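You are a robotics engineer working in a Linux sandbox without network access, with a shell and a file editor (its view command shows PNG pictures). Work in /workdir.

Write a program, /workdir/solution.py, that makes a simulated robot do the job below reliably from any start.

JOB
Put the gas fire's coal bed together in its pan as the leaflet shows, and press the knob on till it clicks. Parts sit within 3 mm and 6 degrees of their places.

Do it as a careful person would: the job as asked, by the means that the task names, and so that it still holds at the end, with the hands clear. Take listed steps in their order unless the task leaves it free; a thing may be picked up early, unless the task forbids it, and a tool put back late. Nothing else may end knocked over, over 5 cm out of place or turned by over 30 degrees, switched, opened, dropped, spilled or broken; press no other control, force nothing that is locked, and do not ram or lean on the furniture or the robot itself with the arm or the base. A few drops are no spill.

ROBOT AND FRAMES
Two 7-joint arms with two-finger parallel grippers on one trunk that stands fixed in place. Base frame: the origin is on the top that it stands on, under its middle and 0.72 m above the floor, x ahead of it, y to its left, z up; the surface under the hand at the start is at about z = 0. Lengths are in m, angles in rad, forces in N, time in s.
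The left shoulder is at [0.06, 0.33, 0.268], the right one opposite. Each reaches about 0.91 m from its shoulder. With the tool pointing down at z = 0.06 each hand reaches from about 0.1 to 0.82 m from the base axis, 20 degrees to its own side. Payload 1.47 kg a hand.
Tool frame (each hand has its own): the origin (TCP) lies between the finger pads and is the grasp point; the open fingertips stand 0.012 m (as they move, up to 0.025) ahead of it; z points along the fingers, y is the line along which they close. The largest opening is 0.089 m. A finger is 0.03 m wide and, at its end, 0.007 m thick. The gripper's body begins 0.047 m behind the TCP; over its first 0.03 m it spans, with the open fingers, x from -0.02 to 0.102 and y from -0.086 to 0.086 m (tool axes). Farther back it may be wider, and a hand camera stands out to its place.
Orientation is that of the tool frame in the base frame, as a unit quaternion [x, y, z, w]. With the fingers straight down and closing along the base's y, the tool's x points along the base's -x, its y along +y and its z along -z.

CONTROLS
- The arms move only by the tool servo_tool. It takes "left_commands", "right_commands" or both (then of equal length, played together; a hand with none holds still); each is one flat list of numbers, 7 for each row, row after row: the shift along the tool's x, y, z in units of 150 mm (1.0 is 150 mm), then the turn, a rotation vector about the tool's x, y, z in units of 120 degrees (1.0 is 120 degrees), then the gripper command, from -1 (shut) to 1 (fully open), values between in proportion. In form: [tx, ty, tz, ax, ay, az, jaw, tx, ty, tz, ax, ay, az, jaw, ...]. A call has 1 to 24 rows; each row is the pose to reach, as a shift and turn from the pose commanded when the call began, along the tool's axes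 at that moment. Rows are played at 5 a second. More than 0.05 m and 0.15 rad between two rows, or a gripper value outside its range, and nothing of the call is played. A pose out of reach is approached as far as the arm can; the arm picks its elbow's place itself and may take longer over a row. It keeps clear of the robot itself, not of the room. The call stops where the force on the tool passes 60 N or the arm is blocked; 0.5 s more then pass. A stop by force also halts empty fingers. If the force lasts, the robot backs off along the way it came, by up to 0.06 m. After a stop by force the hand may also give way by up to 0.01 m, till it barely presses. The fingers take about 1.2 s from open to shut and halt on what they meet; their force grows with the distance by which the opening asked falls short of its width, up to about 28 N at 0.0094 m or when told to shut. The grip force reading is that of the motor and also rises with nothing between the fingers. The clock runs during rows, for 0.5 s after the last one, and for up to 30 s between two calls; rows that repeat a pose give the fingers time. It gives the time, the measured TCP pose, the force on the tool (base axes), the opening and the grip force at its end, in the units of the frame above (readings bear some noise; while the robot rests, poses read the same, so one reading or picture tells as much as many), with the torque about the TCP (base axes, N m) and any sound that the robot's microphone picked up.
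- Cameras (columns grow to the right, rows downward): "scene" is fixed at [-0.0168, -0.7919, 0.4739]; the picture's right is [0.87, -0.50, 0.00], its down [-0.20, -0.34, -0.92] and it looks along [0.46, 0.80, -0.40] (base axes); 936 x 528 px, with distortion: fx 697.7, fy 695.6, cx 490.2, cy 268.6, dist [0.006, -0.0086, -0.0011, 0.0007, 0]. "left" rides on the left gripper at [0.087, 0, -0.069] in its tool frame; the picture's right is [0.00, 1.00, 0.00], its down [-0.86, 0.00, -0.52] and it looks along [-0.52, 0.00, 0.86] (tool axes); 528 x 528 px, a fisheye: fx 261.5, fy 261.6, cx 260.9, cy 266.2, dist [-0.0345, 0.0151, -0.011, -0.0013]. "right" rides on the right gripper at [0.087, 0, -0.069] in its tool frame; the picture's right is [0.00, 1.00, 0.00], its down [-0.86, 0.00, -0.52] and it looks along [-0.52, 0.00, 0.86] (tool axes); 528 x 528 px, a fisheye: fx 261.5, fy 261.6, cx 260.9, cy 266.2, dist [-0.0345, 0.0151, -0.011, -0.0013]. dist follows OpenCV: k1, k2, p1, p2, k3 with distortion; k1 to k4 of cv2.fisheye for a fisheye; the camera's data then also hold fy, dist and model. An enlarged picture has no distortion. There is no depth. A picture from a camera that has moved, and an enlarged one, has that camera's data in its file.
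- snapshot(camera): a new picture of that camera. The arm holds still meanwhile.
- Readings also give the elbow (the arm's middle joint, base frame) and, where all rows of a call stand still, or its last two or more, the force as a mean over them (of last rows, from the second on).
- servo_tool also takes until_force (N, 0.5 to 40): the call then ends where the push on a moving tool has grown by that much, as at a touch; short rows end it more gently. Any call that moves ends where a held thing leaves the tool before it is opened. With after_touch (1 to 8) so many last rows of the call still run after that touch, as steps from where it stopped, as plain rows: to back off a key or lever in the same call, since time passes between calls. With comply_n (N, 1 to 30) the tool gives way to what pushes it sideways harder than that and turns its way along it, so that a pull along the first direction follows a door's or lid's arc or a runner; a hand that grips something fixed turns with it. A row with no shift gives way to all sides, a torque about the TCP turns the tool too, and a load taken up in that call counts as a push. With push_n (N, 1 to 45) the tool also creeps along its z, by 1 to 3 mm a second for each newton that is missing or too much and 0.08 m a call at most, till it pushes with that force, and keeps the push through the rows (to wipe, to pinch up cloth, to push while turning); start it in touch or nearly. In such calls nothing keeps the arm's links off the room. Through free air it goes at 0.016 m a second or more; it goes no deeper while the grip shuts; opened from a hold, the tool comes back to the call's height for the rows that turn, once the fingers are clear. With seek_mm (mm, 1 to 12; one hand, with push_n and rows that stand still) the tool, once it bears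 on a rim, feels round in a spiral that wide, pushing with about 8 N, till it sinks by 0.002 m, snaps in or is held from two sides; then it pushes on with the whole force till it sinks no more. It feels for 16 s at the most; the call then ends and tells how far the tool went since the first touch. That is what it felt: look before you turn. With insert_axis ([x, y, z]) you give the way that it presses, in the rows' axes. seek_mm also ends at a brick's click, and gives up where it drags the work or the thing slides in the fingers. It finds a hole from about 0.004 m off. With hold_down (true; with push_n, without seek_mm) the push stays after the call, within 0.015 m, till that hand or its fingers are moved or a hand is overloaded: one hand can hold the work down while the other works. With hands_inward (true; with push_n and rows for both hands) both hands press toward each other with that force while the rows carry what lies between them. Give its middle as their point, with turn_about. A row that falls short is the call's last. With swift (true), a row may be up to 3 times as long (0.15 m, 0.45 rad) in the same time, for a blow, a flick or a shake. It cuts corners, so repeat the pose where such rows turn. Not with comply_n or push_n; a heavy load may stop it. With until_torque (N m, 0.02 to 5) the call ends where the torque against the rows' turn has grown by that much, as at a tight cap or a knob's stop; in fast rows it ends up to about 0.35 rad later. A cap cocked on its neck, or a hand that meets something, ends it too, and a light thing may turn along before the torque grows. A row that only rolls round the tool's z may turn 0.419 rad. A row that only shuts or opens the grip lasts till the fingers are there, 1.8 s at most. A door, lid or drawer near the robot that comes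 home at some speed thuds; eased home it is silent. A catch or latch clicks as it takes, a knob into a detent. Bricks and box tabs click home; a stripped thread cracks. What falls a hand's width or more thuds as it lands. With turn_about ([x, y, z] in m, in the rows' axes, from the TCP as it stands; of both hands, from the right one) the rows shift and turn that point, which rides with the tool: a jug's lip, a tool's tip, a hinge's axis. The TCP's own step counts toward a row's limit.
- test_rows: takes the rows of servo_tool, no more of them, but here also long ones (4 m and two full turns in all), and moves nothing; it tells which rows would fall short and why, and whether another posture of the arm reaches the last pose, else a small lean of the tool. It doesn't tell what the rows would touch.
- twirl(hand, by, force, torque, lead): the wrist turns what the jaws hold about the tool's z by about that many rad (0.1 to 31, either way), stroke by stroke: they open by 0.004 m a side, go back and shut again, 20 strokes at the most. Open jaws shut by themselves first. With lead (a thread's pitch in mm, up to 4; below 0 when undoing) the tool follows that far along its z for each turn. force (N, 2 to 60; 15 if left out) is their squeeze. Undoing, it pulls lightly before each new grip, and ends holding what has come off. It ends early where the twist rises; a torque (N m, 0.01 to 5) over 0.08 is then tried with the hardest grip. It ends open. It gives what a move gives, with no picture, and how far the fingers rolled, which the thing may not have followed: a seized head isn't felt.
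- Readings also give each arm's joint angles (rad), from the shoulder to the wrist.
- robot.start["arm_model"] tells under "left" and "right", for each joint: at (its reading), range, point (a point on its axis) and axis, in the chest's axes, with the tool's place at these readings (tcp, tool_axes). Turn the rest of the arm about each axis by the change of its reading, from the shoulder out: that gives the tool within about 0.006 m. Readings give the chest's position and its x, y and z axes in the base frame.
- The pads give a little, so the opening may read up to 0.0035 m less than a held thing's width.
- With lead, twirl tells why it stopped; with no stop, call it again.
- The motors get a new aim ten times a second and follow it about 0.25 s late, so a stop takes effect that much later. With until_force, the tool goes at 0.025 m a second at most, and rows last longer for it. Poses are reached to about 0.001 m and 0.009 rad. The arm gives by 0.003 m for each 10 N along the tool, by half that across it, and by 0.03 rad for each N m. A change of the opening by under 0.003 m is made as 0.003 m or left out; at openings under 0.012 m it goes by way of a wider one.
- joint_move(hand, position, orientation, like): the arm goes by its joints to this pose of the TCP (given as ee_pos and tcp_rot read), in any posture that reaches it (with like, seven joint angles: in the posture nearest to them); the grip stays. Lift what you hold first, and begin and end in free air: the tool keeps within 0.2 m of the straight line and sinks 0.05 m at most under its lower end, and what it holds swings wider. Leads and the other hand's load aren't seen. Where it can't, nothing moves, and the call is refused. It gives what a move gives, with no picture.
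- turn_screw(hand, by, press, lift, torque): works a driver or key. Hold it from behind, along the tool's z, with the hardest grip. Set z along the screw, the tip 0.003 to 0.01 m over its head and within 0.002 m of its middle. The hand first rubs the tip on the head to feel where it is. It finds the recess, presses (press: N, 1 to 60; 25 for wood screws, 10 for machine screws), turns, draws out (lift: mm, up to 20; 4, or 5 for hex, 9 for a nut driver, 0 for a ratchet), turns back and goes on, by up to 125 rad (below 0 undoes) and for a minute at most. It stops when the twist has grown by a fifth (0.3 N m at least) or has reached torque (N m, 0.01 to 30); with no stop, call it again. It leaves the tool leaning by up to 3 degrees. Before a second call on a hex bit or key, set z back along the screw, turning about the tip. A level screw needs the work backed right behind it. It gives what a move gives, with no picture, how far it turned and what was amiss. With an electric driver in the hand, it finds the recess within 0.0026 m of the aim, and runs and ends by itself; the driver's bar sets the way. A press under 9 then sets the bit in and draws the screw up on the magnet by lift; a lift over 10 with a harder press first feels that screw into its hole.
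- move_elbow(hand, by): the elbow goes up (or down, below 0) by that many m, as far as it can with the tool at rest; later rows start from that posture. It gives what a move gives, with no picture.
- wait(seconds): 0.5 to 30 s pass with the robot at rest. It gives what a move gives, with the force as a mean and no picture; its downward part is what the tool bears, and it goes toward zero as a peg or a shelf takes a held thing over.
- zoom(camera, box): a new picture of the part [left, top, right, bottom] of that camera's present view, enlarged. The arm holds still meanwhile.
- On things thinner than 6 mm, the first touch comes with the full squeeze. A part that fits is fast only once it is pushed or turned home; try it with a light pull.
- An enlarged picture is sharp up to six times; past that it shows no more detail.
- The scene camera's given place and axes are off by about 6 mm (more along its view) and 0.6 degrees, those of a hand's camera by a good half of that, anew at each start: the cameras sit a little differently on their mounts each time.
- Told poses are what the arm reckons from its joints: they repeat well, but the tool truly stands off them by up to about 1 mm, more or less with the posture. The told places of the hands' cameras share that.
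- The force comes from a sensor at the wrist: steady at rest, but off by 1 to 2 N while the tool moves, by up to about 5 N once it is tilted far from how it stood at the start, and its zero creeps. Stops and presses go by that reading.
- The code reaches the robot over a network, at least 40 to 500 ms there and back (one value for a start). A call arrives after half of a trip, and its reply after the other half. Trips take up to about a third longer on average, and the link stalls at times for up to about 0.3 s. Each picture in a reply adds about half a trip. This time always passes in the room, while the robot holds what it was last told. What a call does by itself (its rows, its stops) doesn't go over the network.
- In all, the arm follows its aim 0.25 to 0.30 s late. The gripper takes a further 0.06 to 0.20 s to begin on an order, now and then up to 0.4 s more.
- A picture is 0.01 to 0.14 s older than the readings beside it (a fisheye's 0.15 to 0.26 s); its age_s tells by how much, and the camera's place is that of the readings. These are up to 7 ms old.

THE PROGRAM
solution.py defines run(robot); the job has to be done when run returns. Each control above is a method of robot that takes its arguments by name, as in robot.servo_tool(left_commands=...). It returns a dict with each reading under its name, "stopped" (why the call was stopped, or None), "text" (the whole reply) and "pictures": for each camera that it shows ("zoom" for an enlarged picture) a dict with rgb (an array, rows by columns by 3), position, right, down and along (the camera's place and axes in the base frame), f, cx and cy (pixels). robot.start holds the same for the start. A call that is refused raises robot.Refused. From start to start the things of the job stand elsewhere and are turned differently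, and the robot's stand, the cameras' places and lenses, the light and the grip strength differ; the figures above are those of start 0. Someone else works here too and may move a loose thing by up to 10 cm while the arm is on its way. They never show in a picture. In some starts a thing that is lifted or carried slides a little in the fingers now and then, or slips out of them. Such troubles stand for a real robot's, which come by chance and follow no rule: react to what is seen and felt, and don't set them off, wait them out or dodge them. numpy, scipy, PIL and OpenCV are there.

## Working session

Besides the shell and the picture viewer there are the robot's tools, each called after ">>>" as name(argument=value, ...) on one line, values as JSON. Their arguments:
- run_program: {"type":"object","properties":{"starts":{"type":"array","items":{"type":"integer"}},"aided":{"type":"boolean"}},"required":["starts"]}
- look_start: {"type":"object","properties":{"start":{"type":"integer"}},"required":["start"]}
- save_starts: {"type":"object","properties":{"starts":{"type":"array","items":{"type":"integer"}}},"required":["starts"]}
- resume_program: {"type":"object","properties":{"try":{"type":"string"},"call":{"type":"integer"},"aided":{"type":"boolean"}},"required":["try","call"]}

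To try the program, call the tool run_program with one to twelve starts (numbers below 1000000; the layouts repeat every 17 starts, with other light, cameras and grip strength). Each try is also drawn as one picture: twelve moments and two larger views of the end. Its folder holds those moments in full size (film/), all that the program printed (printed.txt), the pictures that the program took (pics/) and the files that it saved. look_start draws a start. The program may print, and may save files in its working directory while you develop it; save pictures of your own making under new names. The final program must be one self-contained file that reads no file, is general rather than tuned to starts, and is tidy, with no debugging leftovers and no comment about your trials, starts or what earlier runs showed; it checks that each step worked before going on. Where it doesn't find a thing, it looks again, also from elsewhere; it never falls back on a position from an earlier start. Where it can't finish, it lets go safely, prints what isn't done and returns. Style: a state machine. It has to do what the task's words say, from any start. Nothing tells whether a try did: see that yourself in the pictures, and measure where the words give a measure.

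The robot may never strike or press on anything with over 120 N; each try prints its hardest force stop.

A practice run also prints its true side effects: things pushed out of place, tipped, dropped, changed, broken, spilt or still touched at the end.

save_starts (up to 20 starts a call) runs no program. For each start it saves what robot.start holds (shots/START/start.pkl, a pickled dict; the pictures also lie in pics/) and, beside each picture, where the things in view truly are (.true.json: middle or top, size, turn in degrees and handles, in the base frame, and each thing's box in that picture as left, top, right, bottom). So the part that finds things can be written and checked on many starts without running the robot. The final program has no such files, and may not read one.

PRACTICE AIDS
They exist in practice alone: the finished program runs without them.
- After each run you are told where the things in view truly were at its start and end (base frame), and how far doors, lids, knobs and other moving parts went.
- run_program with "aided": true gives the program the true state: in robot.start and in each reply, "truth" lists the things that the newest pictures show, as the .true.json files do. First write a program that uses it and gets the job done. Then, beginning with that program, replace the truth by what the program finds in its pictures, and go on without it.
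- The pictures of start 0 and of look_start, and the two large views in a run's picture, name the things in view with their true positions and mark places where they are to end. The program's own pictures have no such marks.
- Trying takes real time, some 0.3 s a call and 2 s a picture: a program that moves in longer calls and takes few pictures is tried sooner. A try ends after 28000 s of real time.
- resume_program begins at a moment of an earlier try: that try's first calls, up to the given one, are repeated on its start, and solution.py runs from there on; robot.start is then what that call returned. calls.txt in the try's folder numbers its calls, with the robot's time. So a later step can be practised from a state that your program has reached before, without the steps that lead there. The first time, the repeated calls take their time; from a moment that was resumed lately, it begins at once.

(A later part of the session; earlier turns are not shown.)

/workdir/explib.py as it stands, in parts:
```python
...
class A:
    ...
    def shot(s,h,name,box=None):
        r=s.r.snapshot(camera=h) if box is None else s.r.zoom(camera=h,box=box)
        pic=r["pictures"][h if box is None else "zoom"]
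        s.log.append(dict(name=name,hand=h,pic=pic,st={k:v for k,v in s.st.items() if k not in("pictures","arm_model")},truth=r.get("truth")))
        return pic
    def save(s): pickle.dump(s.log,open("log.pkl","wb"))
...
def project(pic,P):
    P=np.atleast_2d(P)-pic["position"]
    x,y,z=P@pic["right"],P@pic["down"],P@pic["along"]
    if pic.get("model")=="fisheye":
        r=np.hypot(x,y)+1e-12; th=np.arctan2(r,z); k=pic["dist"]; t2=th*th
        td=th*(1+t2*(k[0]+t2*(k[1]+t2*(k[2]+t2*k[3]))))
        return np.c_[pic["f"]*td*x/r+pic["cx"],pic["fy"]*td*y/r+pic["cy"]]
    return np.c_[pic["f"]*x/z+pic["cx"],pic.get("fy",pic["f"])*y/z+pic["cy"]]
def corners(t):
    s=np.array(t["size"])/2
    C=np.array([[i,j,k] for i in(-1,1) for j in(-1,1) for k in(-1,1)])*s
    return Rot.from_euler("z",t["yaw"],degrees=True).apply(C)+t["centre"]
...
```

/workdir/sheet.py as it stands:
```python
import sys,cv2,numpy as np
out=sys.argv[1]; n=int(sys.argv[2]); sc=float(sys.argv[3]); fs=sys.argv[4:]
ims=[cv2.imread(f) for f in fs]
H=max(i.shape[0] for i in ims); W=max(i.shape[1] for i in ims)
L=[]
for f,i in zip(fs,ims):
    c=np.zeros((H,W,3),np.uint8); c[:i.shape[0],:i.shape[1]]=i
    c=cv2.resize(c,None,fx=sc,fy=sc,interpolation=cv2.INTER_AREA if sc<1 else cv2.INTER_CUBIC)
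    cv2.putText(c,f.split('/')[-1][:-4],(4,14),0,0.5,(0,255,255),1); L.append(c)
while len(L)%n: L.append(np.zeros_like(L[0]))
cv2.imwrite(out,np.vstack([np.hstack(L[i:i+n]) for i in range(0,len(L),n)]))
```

>>> run_program(starts=[7], aided=true)

```text
start 7: the program ran to its end; ended at 104 s after 118 calls; force stops 0; side effects: none; picture: runs/005_start7/film.png
truly, at the start (base frame, m): burner pan middle [0.355, 0.042, 0.029], turned -96.0 degrees; burner plaque middle [0.344, 0.278, 0.013], turned -6.0 degrees; coal support middle [0.371, 0.398, 0.025], turned -4.0 degrees; moulded coal middle [0.459, -0.227, 0.021], turned -98.0 degrees; moulded coal middle [0.543, -0.255, 0.021], turned -61.0 degrees; moulded coal middle [0.47, -0.412, 0.021], turned 70.0 degrees; side cheek middle [0.188, -0.396, 0.058], turned -101.0 degrees; side cheek middle [0.176, -0.455, 0.058], turned -101.0 degrees; brass fret middle [0.357, -0.278, 0.044], turned -96.0 degrees; valve knob middle [0.169, 0.119, 0.011], turned 143.0 degrees; fret stand middle [0.357, -0.278, 0.011], turned -96.0 degrees; gas fire leaflet middle [0.605, 0.027, 0.132], turned -89.0 degrees; cheek rack middle [0.182, -0.426, 0.011], turned -101.0 degrees
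truly, at the end (base frame, m): burner pan middle [0.355, 0.042, 0.029], turned -96.0 degrees; burner plaque middle [0.344, 0.278, 0.013], turned -6.0 degrees; coal support middle [0.371, 0.398, 0.025], turned -4.0 degrees; moulded coal middle [0.459, -0.227, 0.021], turned -98.0 degrees; moulded coal middle [0.543, -0.255, 0.021], turned -61.0 degrees; moulded coal middle [0.47, -0.412, 0.021], turned 70.0 degrees; side cheek middle [0.188, -0.396, 0.058], turned -101.0 degrees; side cheek middle [0.176, -0.455, 0.058], turned -101.0 degrees; brass fret middle [0.357, -0.278, 0.044], turned -96.0 degrees; valve knob middle [0.169, 0.119, 0.011], turned 143.0 degrees; fret stand middle [0.357, -0.278, 0.011], turned -96.0 degrees; verandah post middle [0.475, 0.625, 0.079], turned -97.0 degrees; cheek rack middle [0.182, -0.426, 0.011], turned -101.0 degrees; short pine tree middle [0.548, 0.601, 0.075], turned -97.0 degrees; verandah post middle [0.484, 0.695, 0.079], turned -97.0 degrees; fretwork beam middle [0.42, 0.703, 0.03], turned -97.0 degrees
_width: 0.0888 | left_finger_force [1.133, -0.883, -0.723, 2.499, -0.543, 1.412, -2.421]
jm time: 65.7 | left_ee_pos: [0.3002, 0.4999, 0.3001] | left_tcp_rot: [0.708, -0.706, 0.001, 0.0] | left_wrist_force: [-0.1, 0.3, 0.2] | left_ft_torque: [-0.04, -0.01, -0.01] | left_grip_width: 0.0888 | left_finger_ [0.11, -0.595, 0.065, 2.519, 0.042, 1.222, -1.419]
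jm time: 70.0 | left_ee_pos: [0.3002, 0.4999, 0.3001] | left_tcp_rot: [0.708, -0.706, 0.001, 0.0] | left_wrist_force: [-0.2, 0.1, 0.3] | left_ft_torque: [-0.02, -0.02, -0.01] | left_grip_width: 0.0888 | left_finger_ [-0.946, -0.953, 0.82, 2.461, 0.642, 1.471, -0.291]
jm time: 74.3 | left_ee_pos: [0.3002, 0.4998, 0.3002] | left_tcp_rot: [0.708, -0.706, 0.001, 0.0] | left_wrist_force: [-0.1, 0.2, 0.3] | left_ft_torque: [-0.03, -0.02, -0.01] | left_grip_width: 0.0888 | left_finger_ [0.18, -1.426, -0.412, 2.754, -0.417, 1.782, -1.546]
jm time: 78.0 | left_ee_pos: [0.3002, 0.4999, 0.3001] | left_tcp_rot: [0.708, -0.706, 0.001, 0.0] | left_wrist_force: [-0.1, 0.2, 0.3] | left_ft_torque: [-0.03, -0.01, -0.01] | left_grip_width: 0.0888 | left_finger_ [-0.714, -1.244, 0.033, 2.789, 0.03, 1.595, -0.524]
jm time: 81.5 | left_ee_pos: [0.3002, 0.4999, 0.3001] | left_tcp_rot: [0.708, -0.706, 0.001, 0.0] | left_wrist_force: [-0.1, 0.2, 0.2] | left_ft_torque: [-0.04, -0.01, -0.01] | left_grip_width: 0.0888 | left_finger_ [-1.358, -1.363, 0.361, 2.763, 0.356, 1.714, 0.346]
jm time: 86.6 | left_ee_pos: [0.3002, 0.4999, 0.3002] | left_tcp_rot: [0.708, -0.706, 0.001, 0.0] | left_wrist_force: [0.0, 0.2, 0.4] | left_ft_torque: [-0.03, -0.01, -0.01] | left_grip_width: 0.0888 | left_finger_f [-1.044, -1.293, 0.208, 2.784, 0.201, 1.644, 2.693]
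jm time: 90.4 | left_ee_pos: [0.3004, 0.4997, 0.3002] | left_tcp_rot: [0.708, -0.706, 0.001, 0.0] | left_wrist_force: [0.1, 0.1, 0.2] | left_ft_torque: [-0.01, 0.02, -0.01] | left_grip_width: 0.0888 | left_finger_fo [-2.073, -1.569, 1.182, 2.152, 1.344, 1.897, 2.545]
jm time: 97.8 | left_ee_pos: [0.3002, 0.4999, 0.3002] | left_tcp_rot: [0.708, -0.706, 0.001, 0.0] | left_wrist_force: [0.0, 0.0, 0.3] | left_ft_torque: [-0.01, 0.0, -0.02] | left_grip_width: 0.0888 | left_finger_for [-0.471, -0.084, 0.237, 2.32, 0.026, 0.904, -1.82]
jm time: 102.2 | left_ee_pos: [0.3002, 0.4999, 0.3002] | left_tcp_rot: [0.708, -0.706, 0.001, 0.0] | left_wrist_force: [-0.1, 0.2, 0.3] | left_ft_torque: [-0.03, -0.01, -0.02] | left_grip_width: 0.0888 | left_finger [-0.52, -0.147, 0.314, 2.382, 0.058, 0.897, -0.072]
```

```bash
cd /workdir; grep -c . runs/005_start7/printed.txt; grep refused runs/005_start7/printed.txt; cat > lsheet.py <<'E'
import sys,pickle,cv2,numpy as np
L=pickle.load(open(sys.argv[1],'rb')); n=int(sys.argv[2]); sc=float(sys.argv[3])
idx=eval(sys.argv[4]); ims=[]
for i in idx:
    im=cv2.resize(L[i]['pic']['rgb'][...,::-1],None,fx=sc,fy=sc,interpolation=cv2.INTER_AREA if sc<1 else cv2.INTER_CUBIC)
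    cv2.putText(im,f"{i} {L[i]['name']}",(4,14),0,0.5,(0,255,255),1); ims.append(im)
while len(ims)%n: ims.append(np.zeros_like(ims[0]))
cv2.imwrite('v/a.png',np.vstack([np.hstack(ims[i:i+n]) for i in range(0,len(ims),n)]))
E
python3 -c "
import pickle
L=pickle.load(open('runs/005_start7/log.pkl','rb'))
print([(i,l['name'],round(l['pic']['f'])) for i,l in enumerate(L)])"; python3 lsheet.py runs/005_start7/log.pkl 4 0.8 "[1,2,3,4,6,7,8,9,16,17,18,19]"
```

```text
26
[(0, 'burner pan full', 262), (1, 'burner pan', 358), (2, 'burner pan', 746), (3, 'burner pan', 800), (4, 'burner pan', 1467), (5, 'burner pan full', 262), (6, 'burner pan', 374), (7, 'burner pan', 939), (8, 'burner pan', 600), (9, 'burner pan', 1970), (10, 'burner pan full', 262), (11, 'burner pan', 360), (12, 'burner pan', 749), (13, 'burner pan', 799), (14, 'burner pan', 1883), (15, 'burner pan full', 262), (16, 'burner pan', 371), (17, 'burner pan', 579), (18, 'burner pan', 985), (19, 'burner pan', 1266), (20, 'burner plaque full', 262), (21, 'burner plaque', 605), (22, 'burner plaque', 1489), (23, 'burner plaque full', 262), (24, 'burner plaque', 622), (25, 'burner plaque', 1322), (26, 'burner plaque full', 262), (27, 'burner plaque', 605), (28, 'burner plaque', 1547), (29, 'coal support full', 262), (30, 'coal support', 573), (31, 'coal support', 1502), (32, 'coal support full', 262), (33, 'coal support', 590), (34, 'coal support', 1282), (35, 'coal support full', 262), (36, 'coal support', 570), (37, 'coal support', 1554), (38, 'valve knob full', 262), (39, 'valve knob', 1644), (40, 'valve knob full', 262), (41, 'valve knob', 1687), (42, 'valve knob full', 262), (43, 'valve knob', 1644), (44, 'brass fret full', 262), (45, 'brass fret', 482), (46, 'brass fret', 1102), (47, 'brass fret', 1108), (48, 'brass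 fret full', 262), (49, 'brass fret', 490), (50, 'brass fret', 1308), (51, 'brass fret', 906), (52, 'brass fret full', 262), (53, 'brass fret', 484), (54, 'brass fret', 1110), (55, 'brass fret', 1099), (56, 'side cheek full', 262), (57, 'side cheek', 667), (58, 'side cheek full', 262), (59, 'side cheek', 777), (60, 'side cheek full', 262), (61, 'side cheek', 672), (62, 'side cheek full', 262), (63, 'side cheek', 656), (64, 'moulded coal full', 262), (65, 'moulded coal', 1495), (66, 'moulded coal full', 262), (67, 'moulded coal', 1392), (68, 'moulded coal full', 262), (69, 'moulded coal', 1495)]
```

View /workdir/v/a.png

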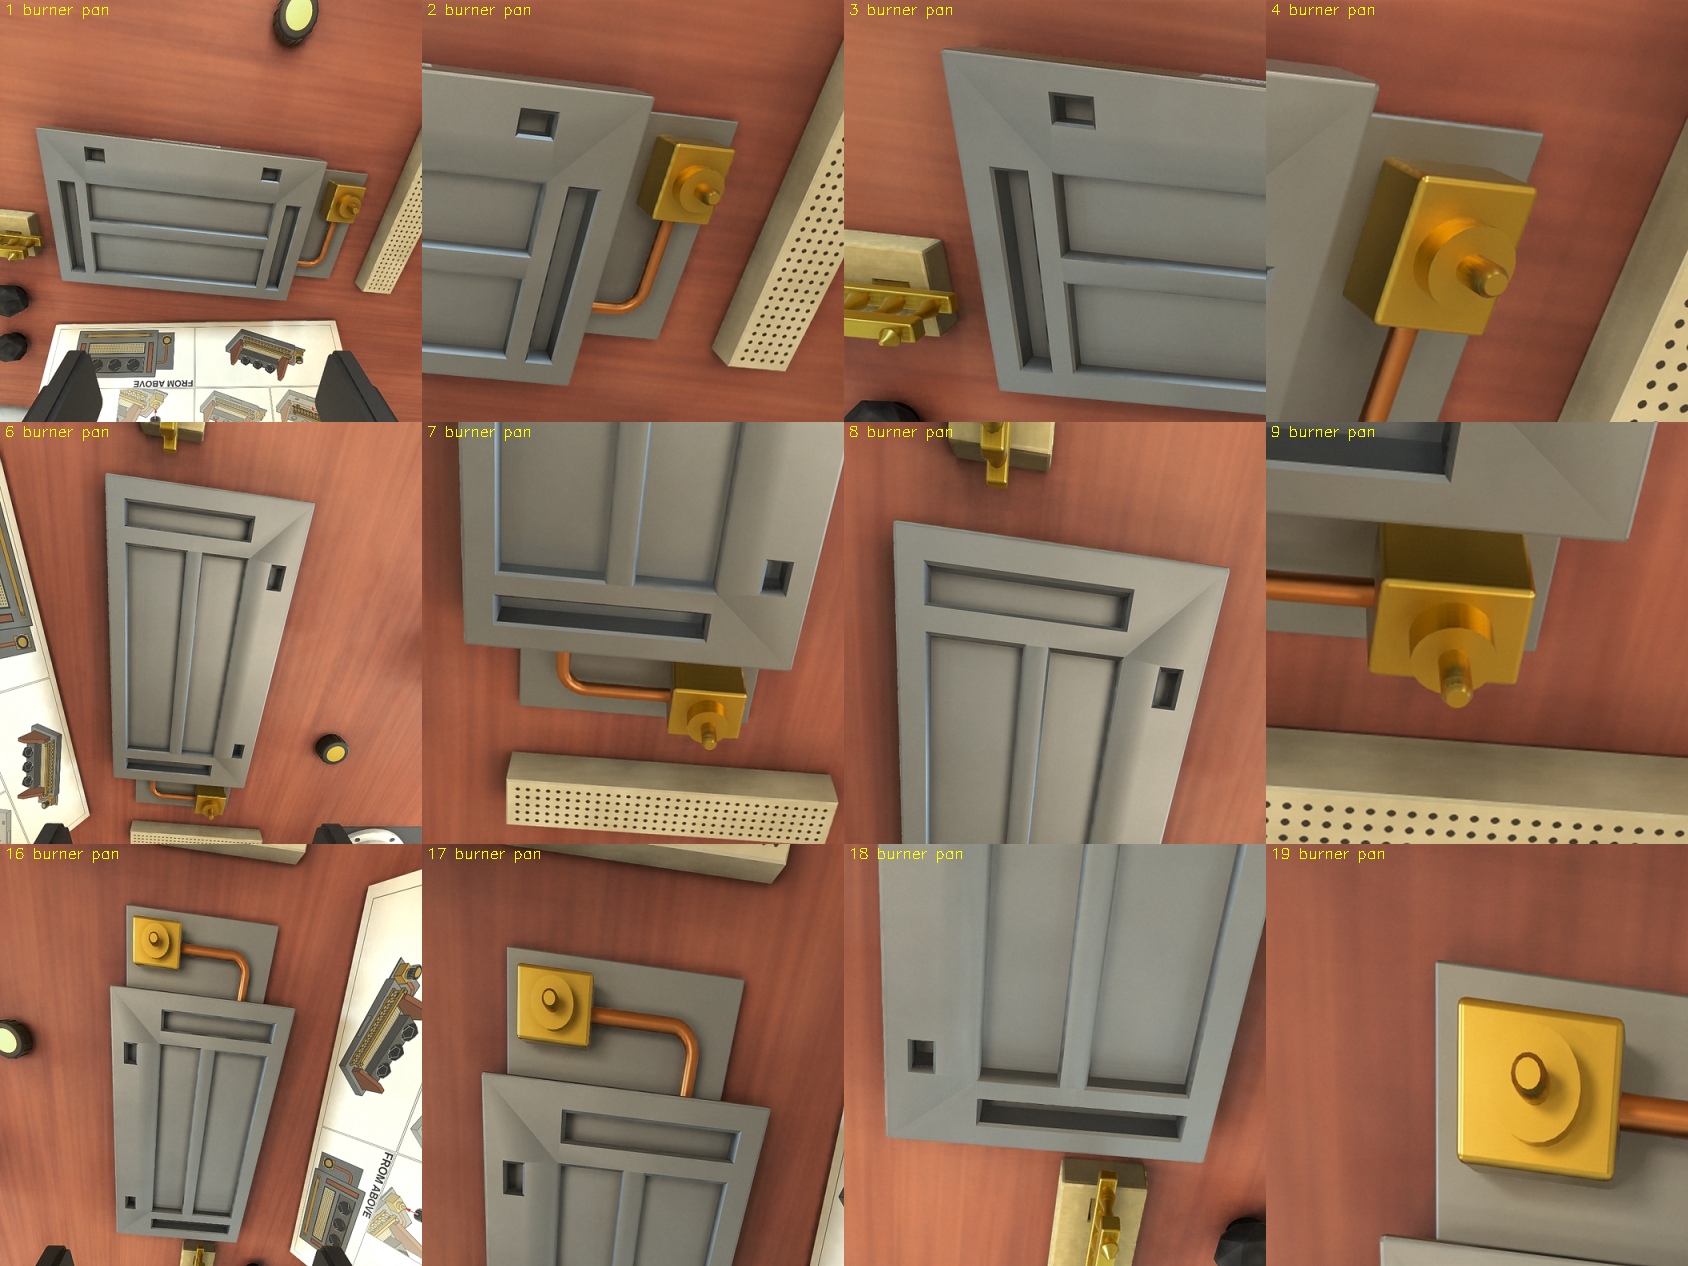

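```bash
cd /workdir; python3 lsheet.py runs/005_start7/log.pkl 4 0.85 "[22,30,31,34,39,45,49,50,46,57,59,61,63,65,67,69]"
```

```text
(no output)
```

View /workdir/v/a.png

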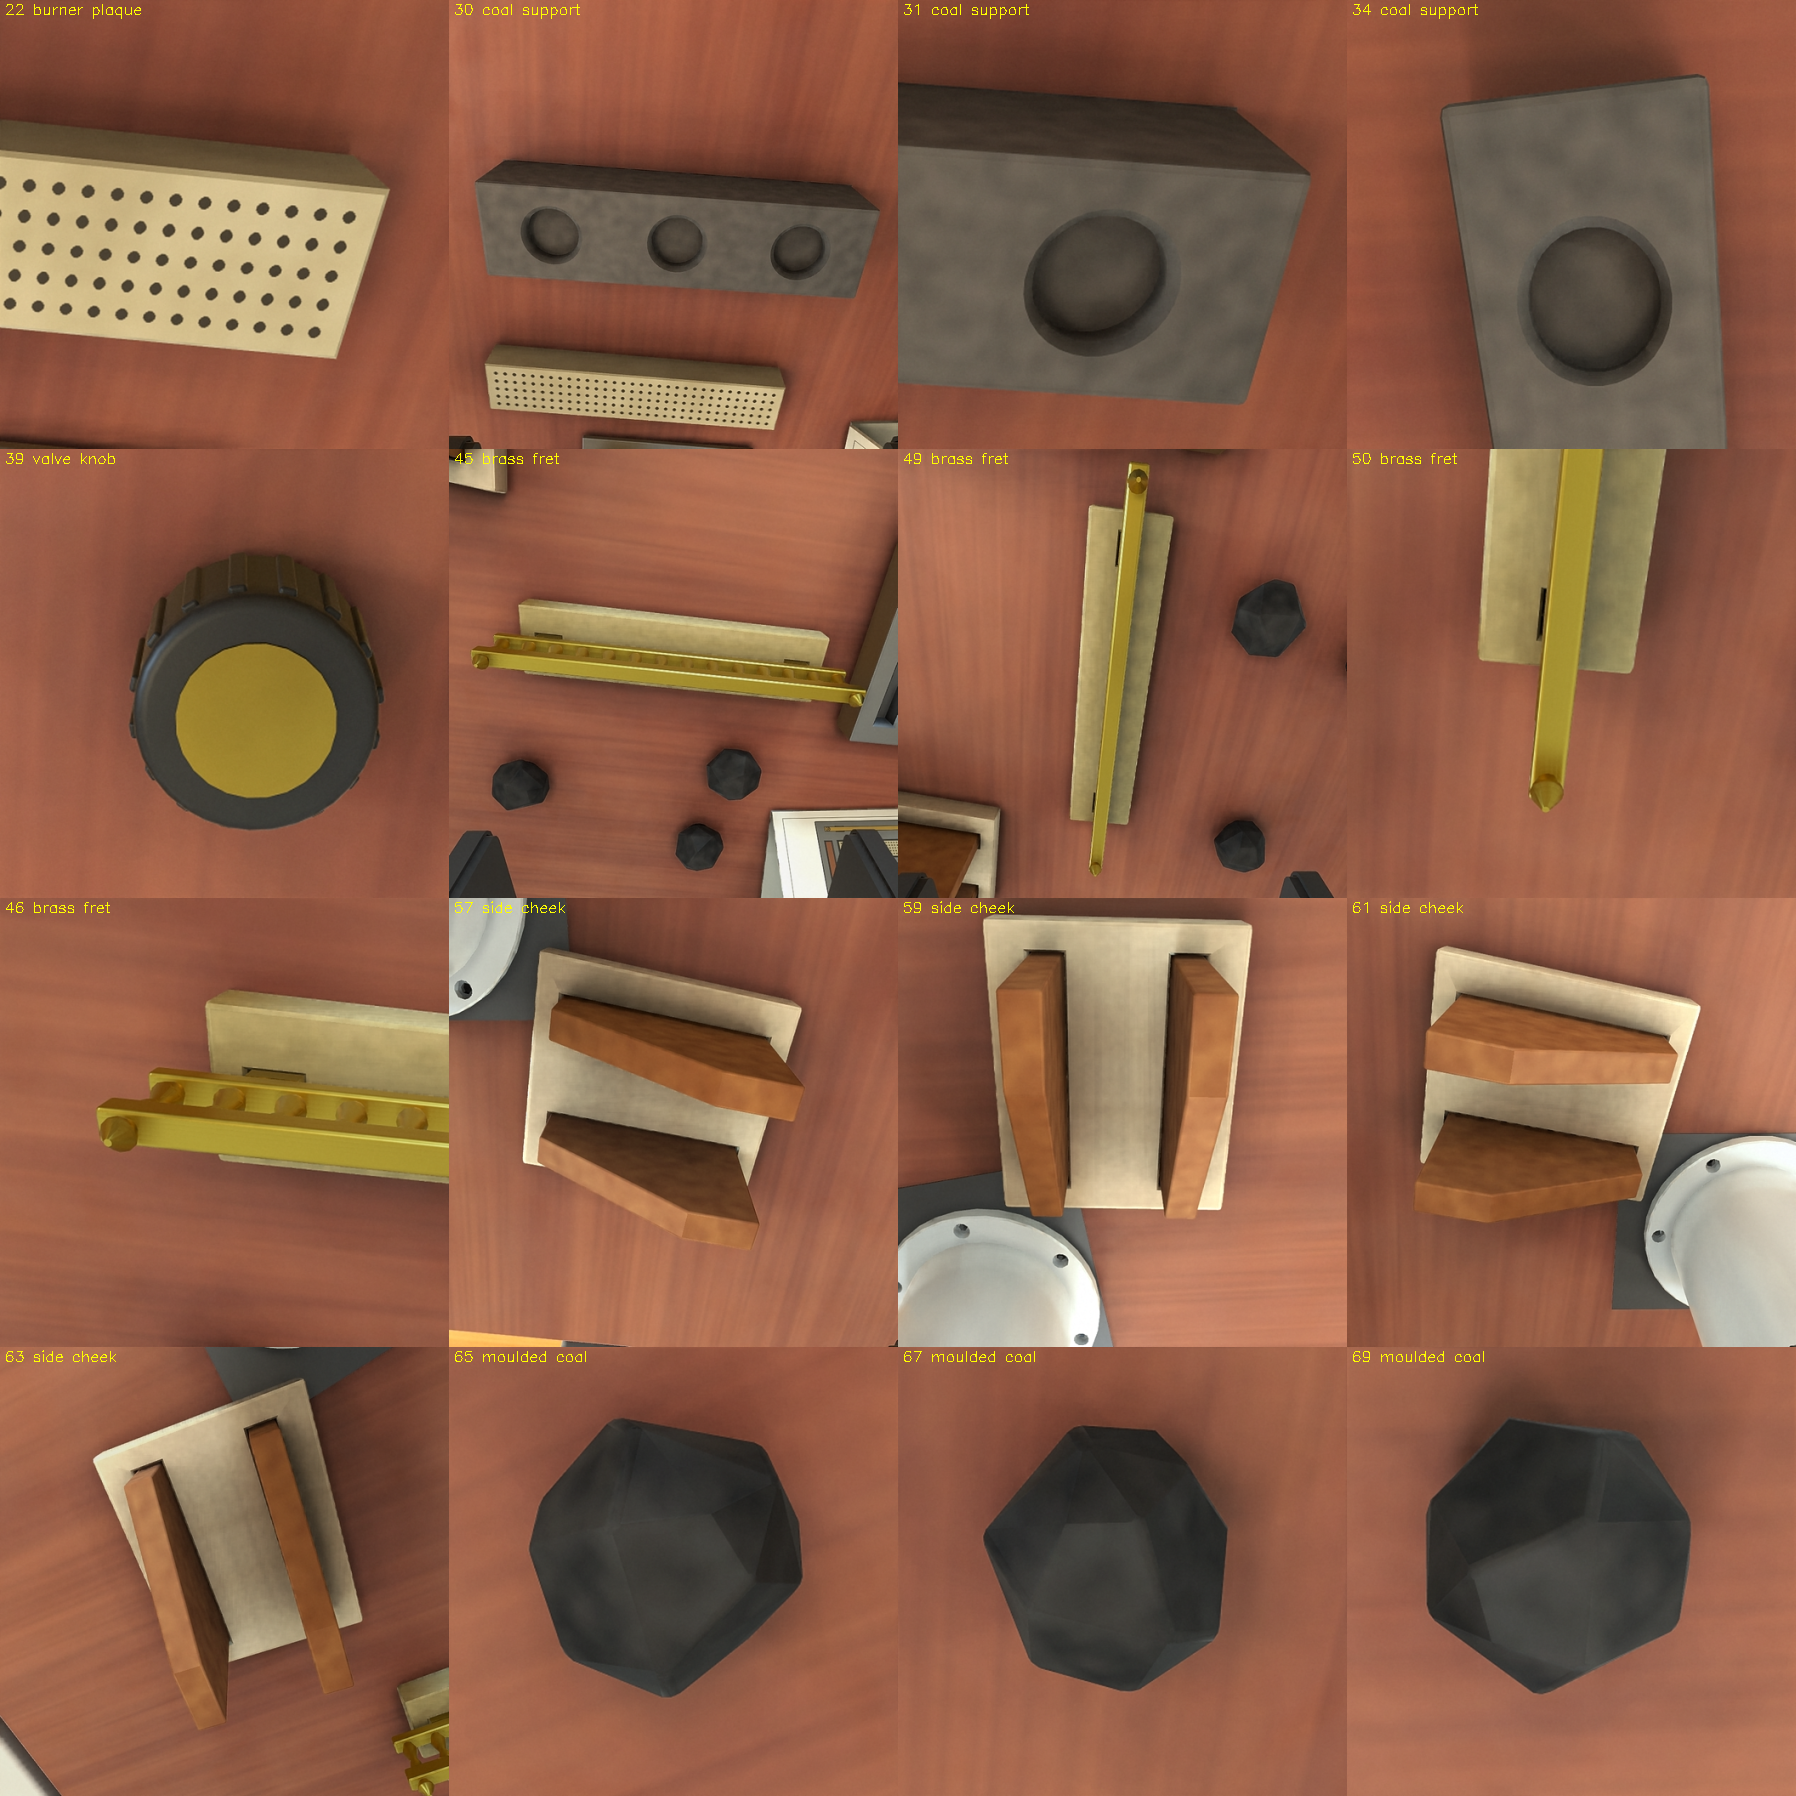

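```bash
cd /workdir; cat explib.py > solution.py; cat >> solution.py <<'E'
def run(robot):
    a=A(robot)
    pic=robot.start["pictures"]["scene"]
    for t in robot.start["truth"]:
        if t["name"] in ("brass fret","side cheek","moulded coal","valve knob"):
            u=project(pic,corners(t)); lo=np.clip(u.min(0)-8,0,[935,527]); hi=np.clip(u.max(0)+8,1,[936,528])
            try: a.shot("scene",t["name"],[int(x) for x in (*lo,*hi)])
            except robot.Refused as e: print(e)
    a.save()
E
```

```text
(no output)
```

>>> run_program(starts=[1,7], aided=true)

```text
start 1: the program ran to its end; ended at 6 s after 7 calls; force stops 0; side effects: none; picture: runs/006_start1/film.png
truly, at the start (base frame, m): burner pan middle [0.394, 0.24, 0.021], turned -96.0 degrees; burner plaque middle [0.462, 0.488, 0.005], turned -4.0 degrees; coal support middle [0.416, 0.583, 0.017], turned -17.0 degrees; moulded coal middle [0.486, -0.014, 0.013], turned -101.0 degrees; moulded coal middle [0.464, -0.09, 0.013], turned -9.0 degrees; moulded coal middle [0.474, -0.184, 0.013], turned 65.0 degrees; side cheek middle [0.161, -0.084, 0.05], turned -122.0 degrees; side cheek middle [0.129, -0.135, 0.05], turned -122.0 degrees; brass fret middle [0.387, -0.089, 0.036], turned -100.0 degrees; valve knob middle [0.197, 0.348, 0.003], turned 150.0 degrees; fret stand middle [0.387, -0.089, 0.003], turned -100.0 degrees; gas fire leaflet middle [0.66, 0.131, 0.124], turned -100.0 degrees; cheek rack middle [0.145, -0.11, 0.003], turned -122.0 degrees
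truly, at the end (base frame, m): burner pan middle [0.394, 0.24, 0.021], turned -96.0 degrees; burner plaque middle [0.462, 0.488, 0.005], turned -4.0 degrees; coal support middle [0.416, 0.583, 0.017], turned -17.0 degrees; moulded coal middle [0.486, -0.014, 0.013], turned -101.0 degrees; moulded coal middle [0.464, -0.09, 0.013], turned -9.0 degrees; moulded coal middle [0.474, -0.184, 0.013], turned 65.0 degrees; side cheek middle [0.161, -0.084, 0.05], turned -122.0 degrees; side cheek middle [0.129, -0.135, 0.05], turned -122.0 degrees; brass fret middle [0.387, -0.089, 0.036], turned -100.0 degrees; valve knob middle [0.197, 0.348, 0.003], turned 150.0 degrees; fret stand middle [0.387, -0.089, 0.003], turned -100.0 degrees; gas fire leaflet middle [0.66, 0.131, 0.124], turned -100.0 degrees; cheek rack middle [0.145, -0.11, 0.003], turned -122.0 degrees

start 7: the program ran to its end; ended at 2 s after 7 calls; force stops 0; side effects: none; picture: runs/006_start7/film.png
truly, at the start (base frame, m): burner pan middle [0.355, 0.042, 0.029], turned -96.0 degrees; burner plaque middle [0.344, 0.278, 0.013], turned -6.0 degrees; coal support middle [0.371, 0.398, 0.025], turned -4.0 degrees; moulded coal middle [0.459, -0.227, 0.021], turned -98.0 degrees; moulded coal middle [0.543, -0.255, 0.021], turned -61.0 degrees; moulded coal middle [0.47, -0.412, 0.021], turned 70.0 degrees; side cheek middle [0.188, -0.396, 0.058], turned -101.0 degrees; side cheek middle [0.176, -0.455, 0.058], turned -101.0 degrees; brass fret middle [0.357, -0.278, 0.044], turned -96.0 degrees; valve knob middle [0.169, 0.119, 0.011], turned 143.0 degrees; fret stand middle [0.357, -0.278, 0.011], turned -96.0 degrees; gas fire leaflet middle [0.605, 0.027, 0.132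], turned -89.0 degrees; cheek rack middle [0.182, -0.426, 0.011], turned -101.0 degrees
truly, at the end (base frame, m): burner pan middle [0.355, 0.042, 0.029], turned -96.0 degrees; burner plaque middle [0.344, 0.278, 0.013], turned -6.0 degrees; coal support middle [0.371, 0.398, 0.025], turned -4.0 degrees; moulded coal middle [0.459, -0.227, 0.021], turned -98.0 degrees; moulded coal middle [0.543, -0.255, 0.021], turned -61.0 degrees; moulded coal middle [0.47, -0.412, 0.021], turned 70.0 degrees; side cheek middle [0.188, -0.396, 0.058], turned -101.0 degrees; side cheek middle [0.176, -0.455, 0.058], turned -101.0 degrees; brass fret middle [0.357, -0.278, 0.044], turned -96.0 degrees; valve knob middle [0.169, 0.119, 0.011], turned 143.0 degrees; fret stand middle [0.357, -0.278, 0.011], turned -96.0 degrees; gas fire leaflet middle [0.605, 0.027, 0.132], turned -89.0 degrees; cheek rack middle [0.182, -0.426, 0.011], turned -101.0 degrees
```

```bash
cd /workdir; python3 sheet.py v/a.png 3 0.62 runs/006_start1/pics/00[467]_zoom.png runs/006_start7/pics/00[12346]_zoom.png runs/006_start7/pics/005_zoom.png
```

```text
(no output)
```

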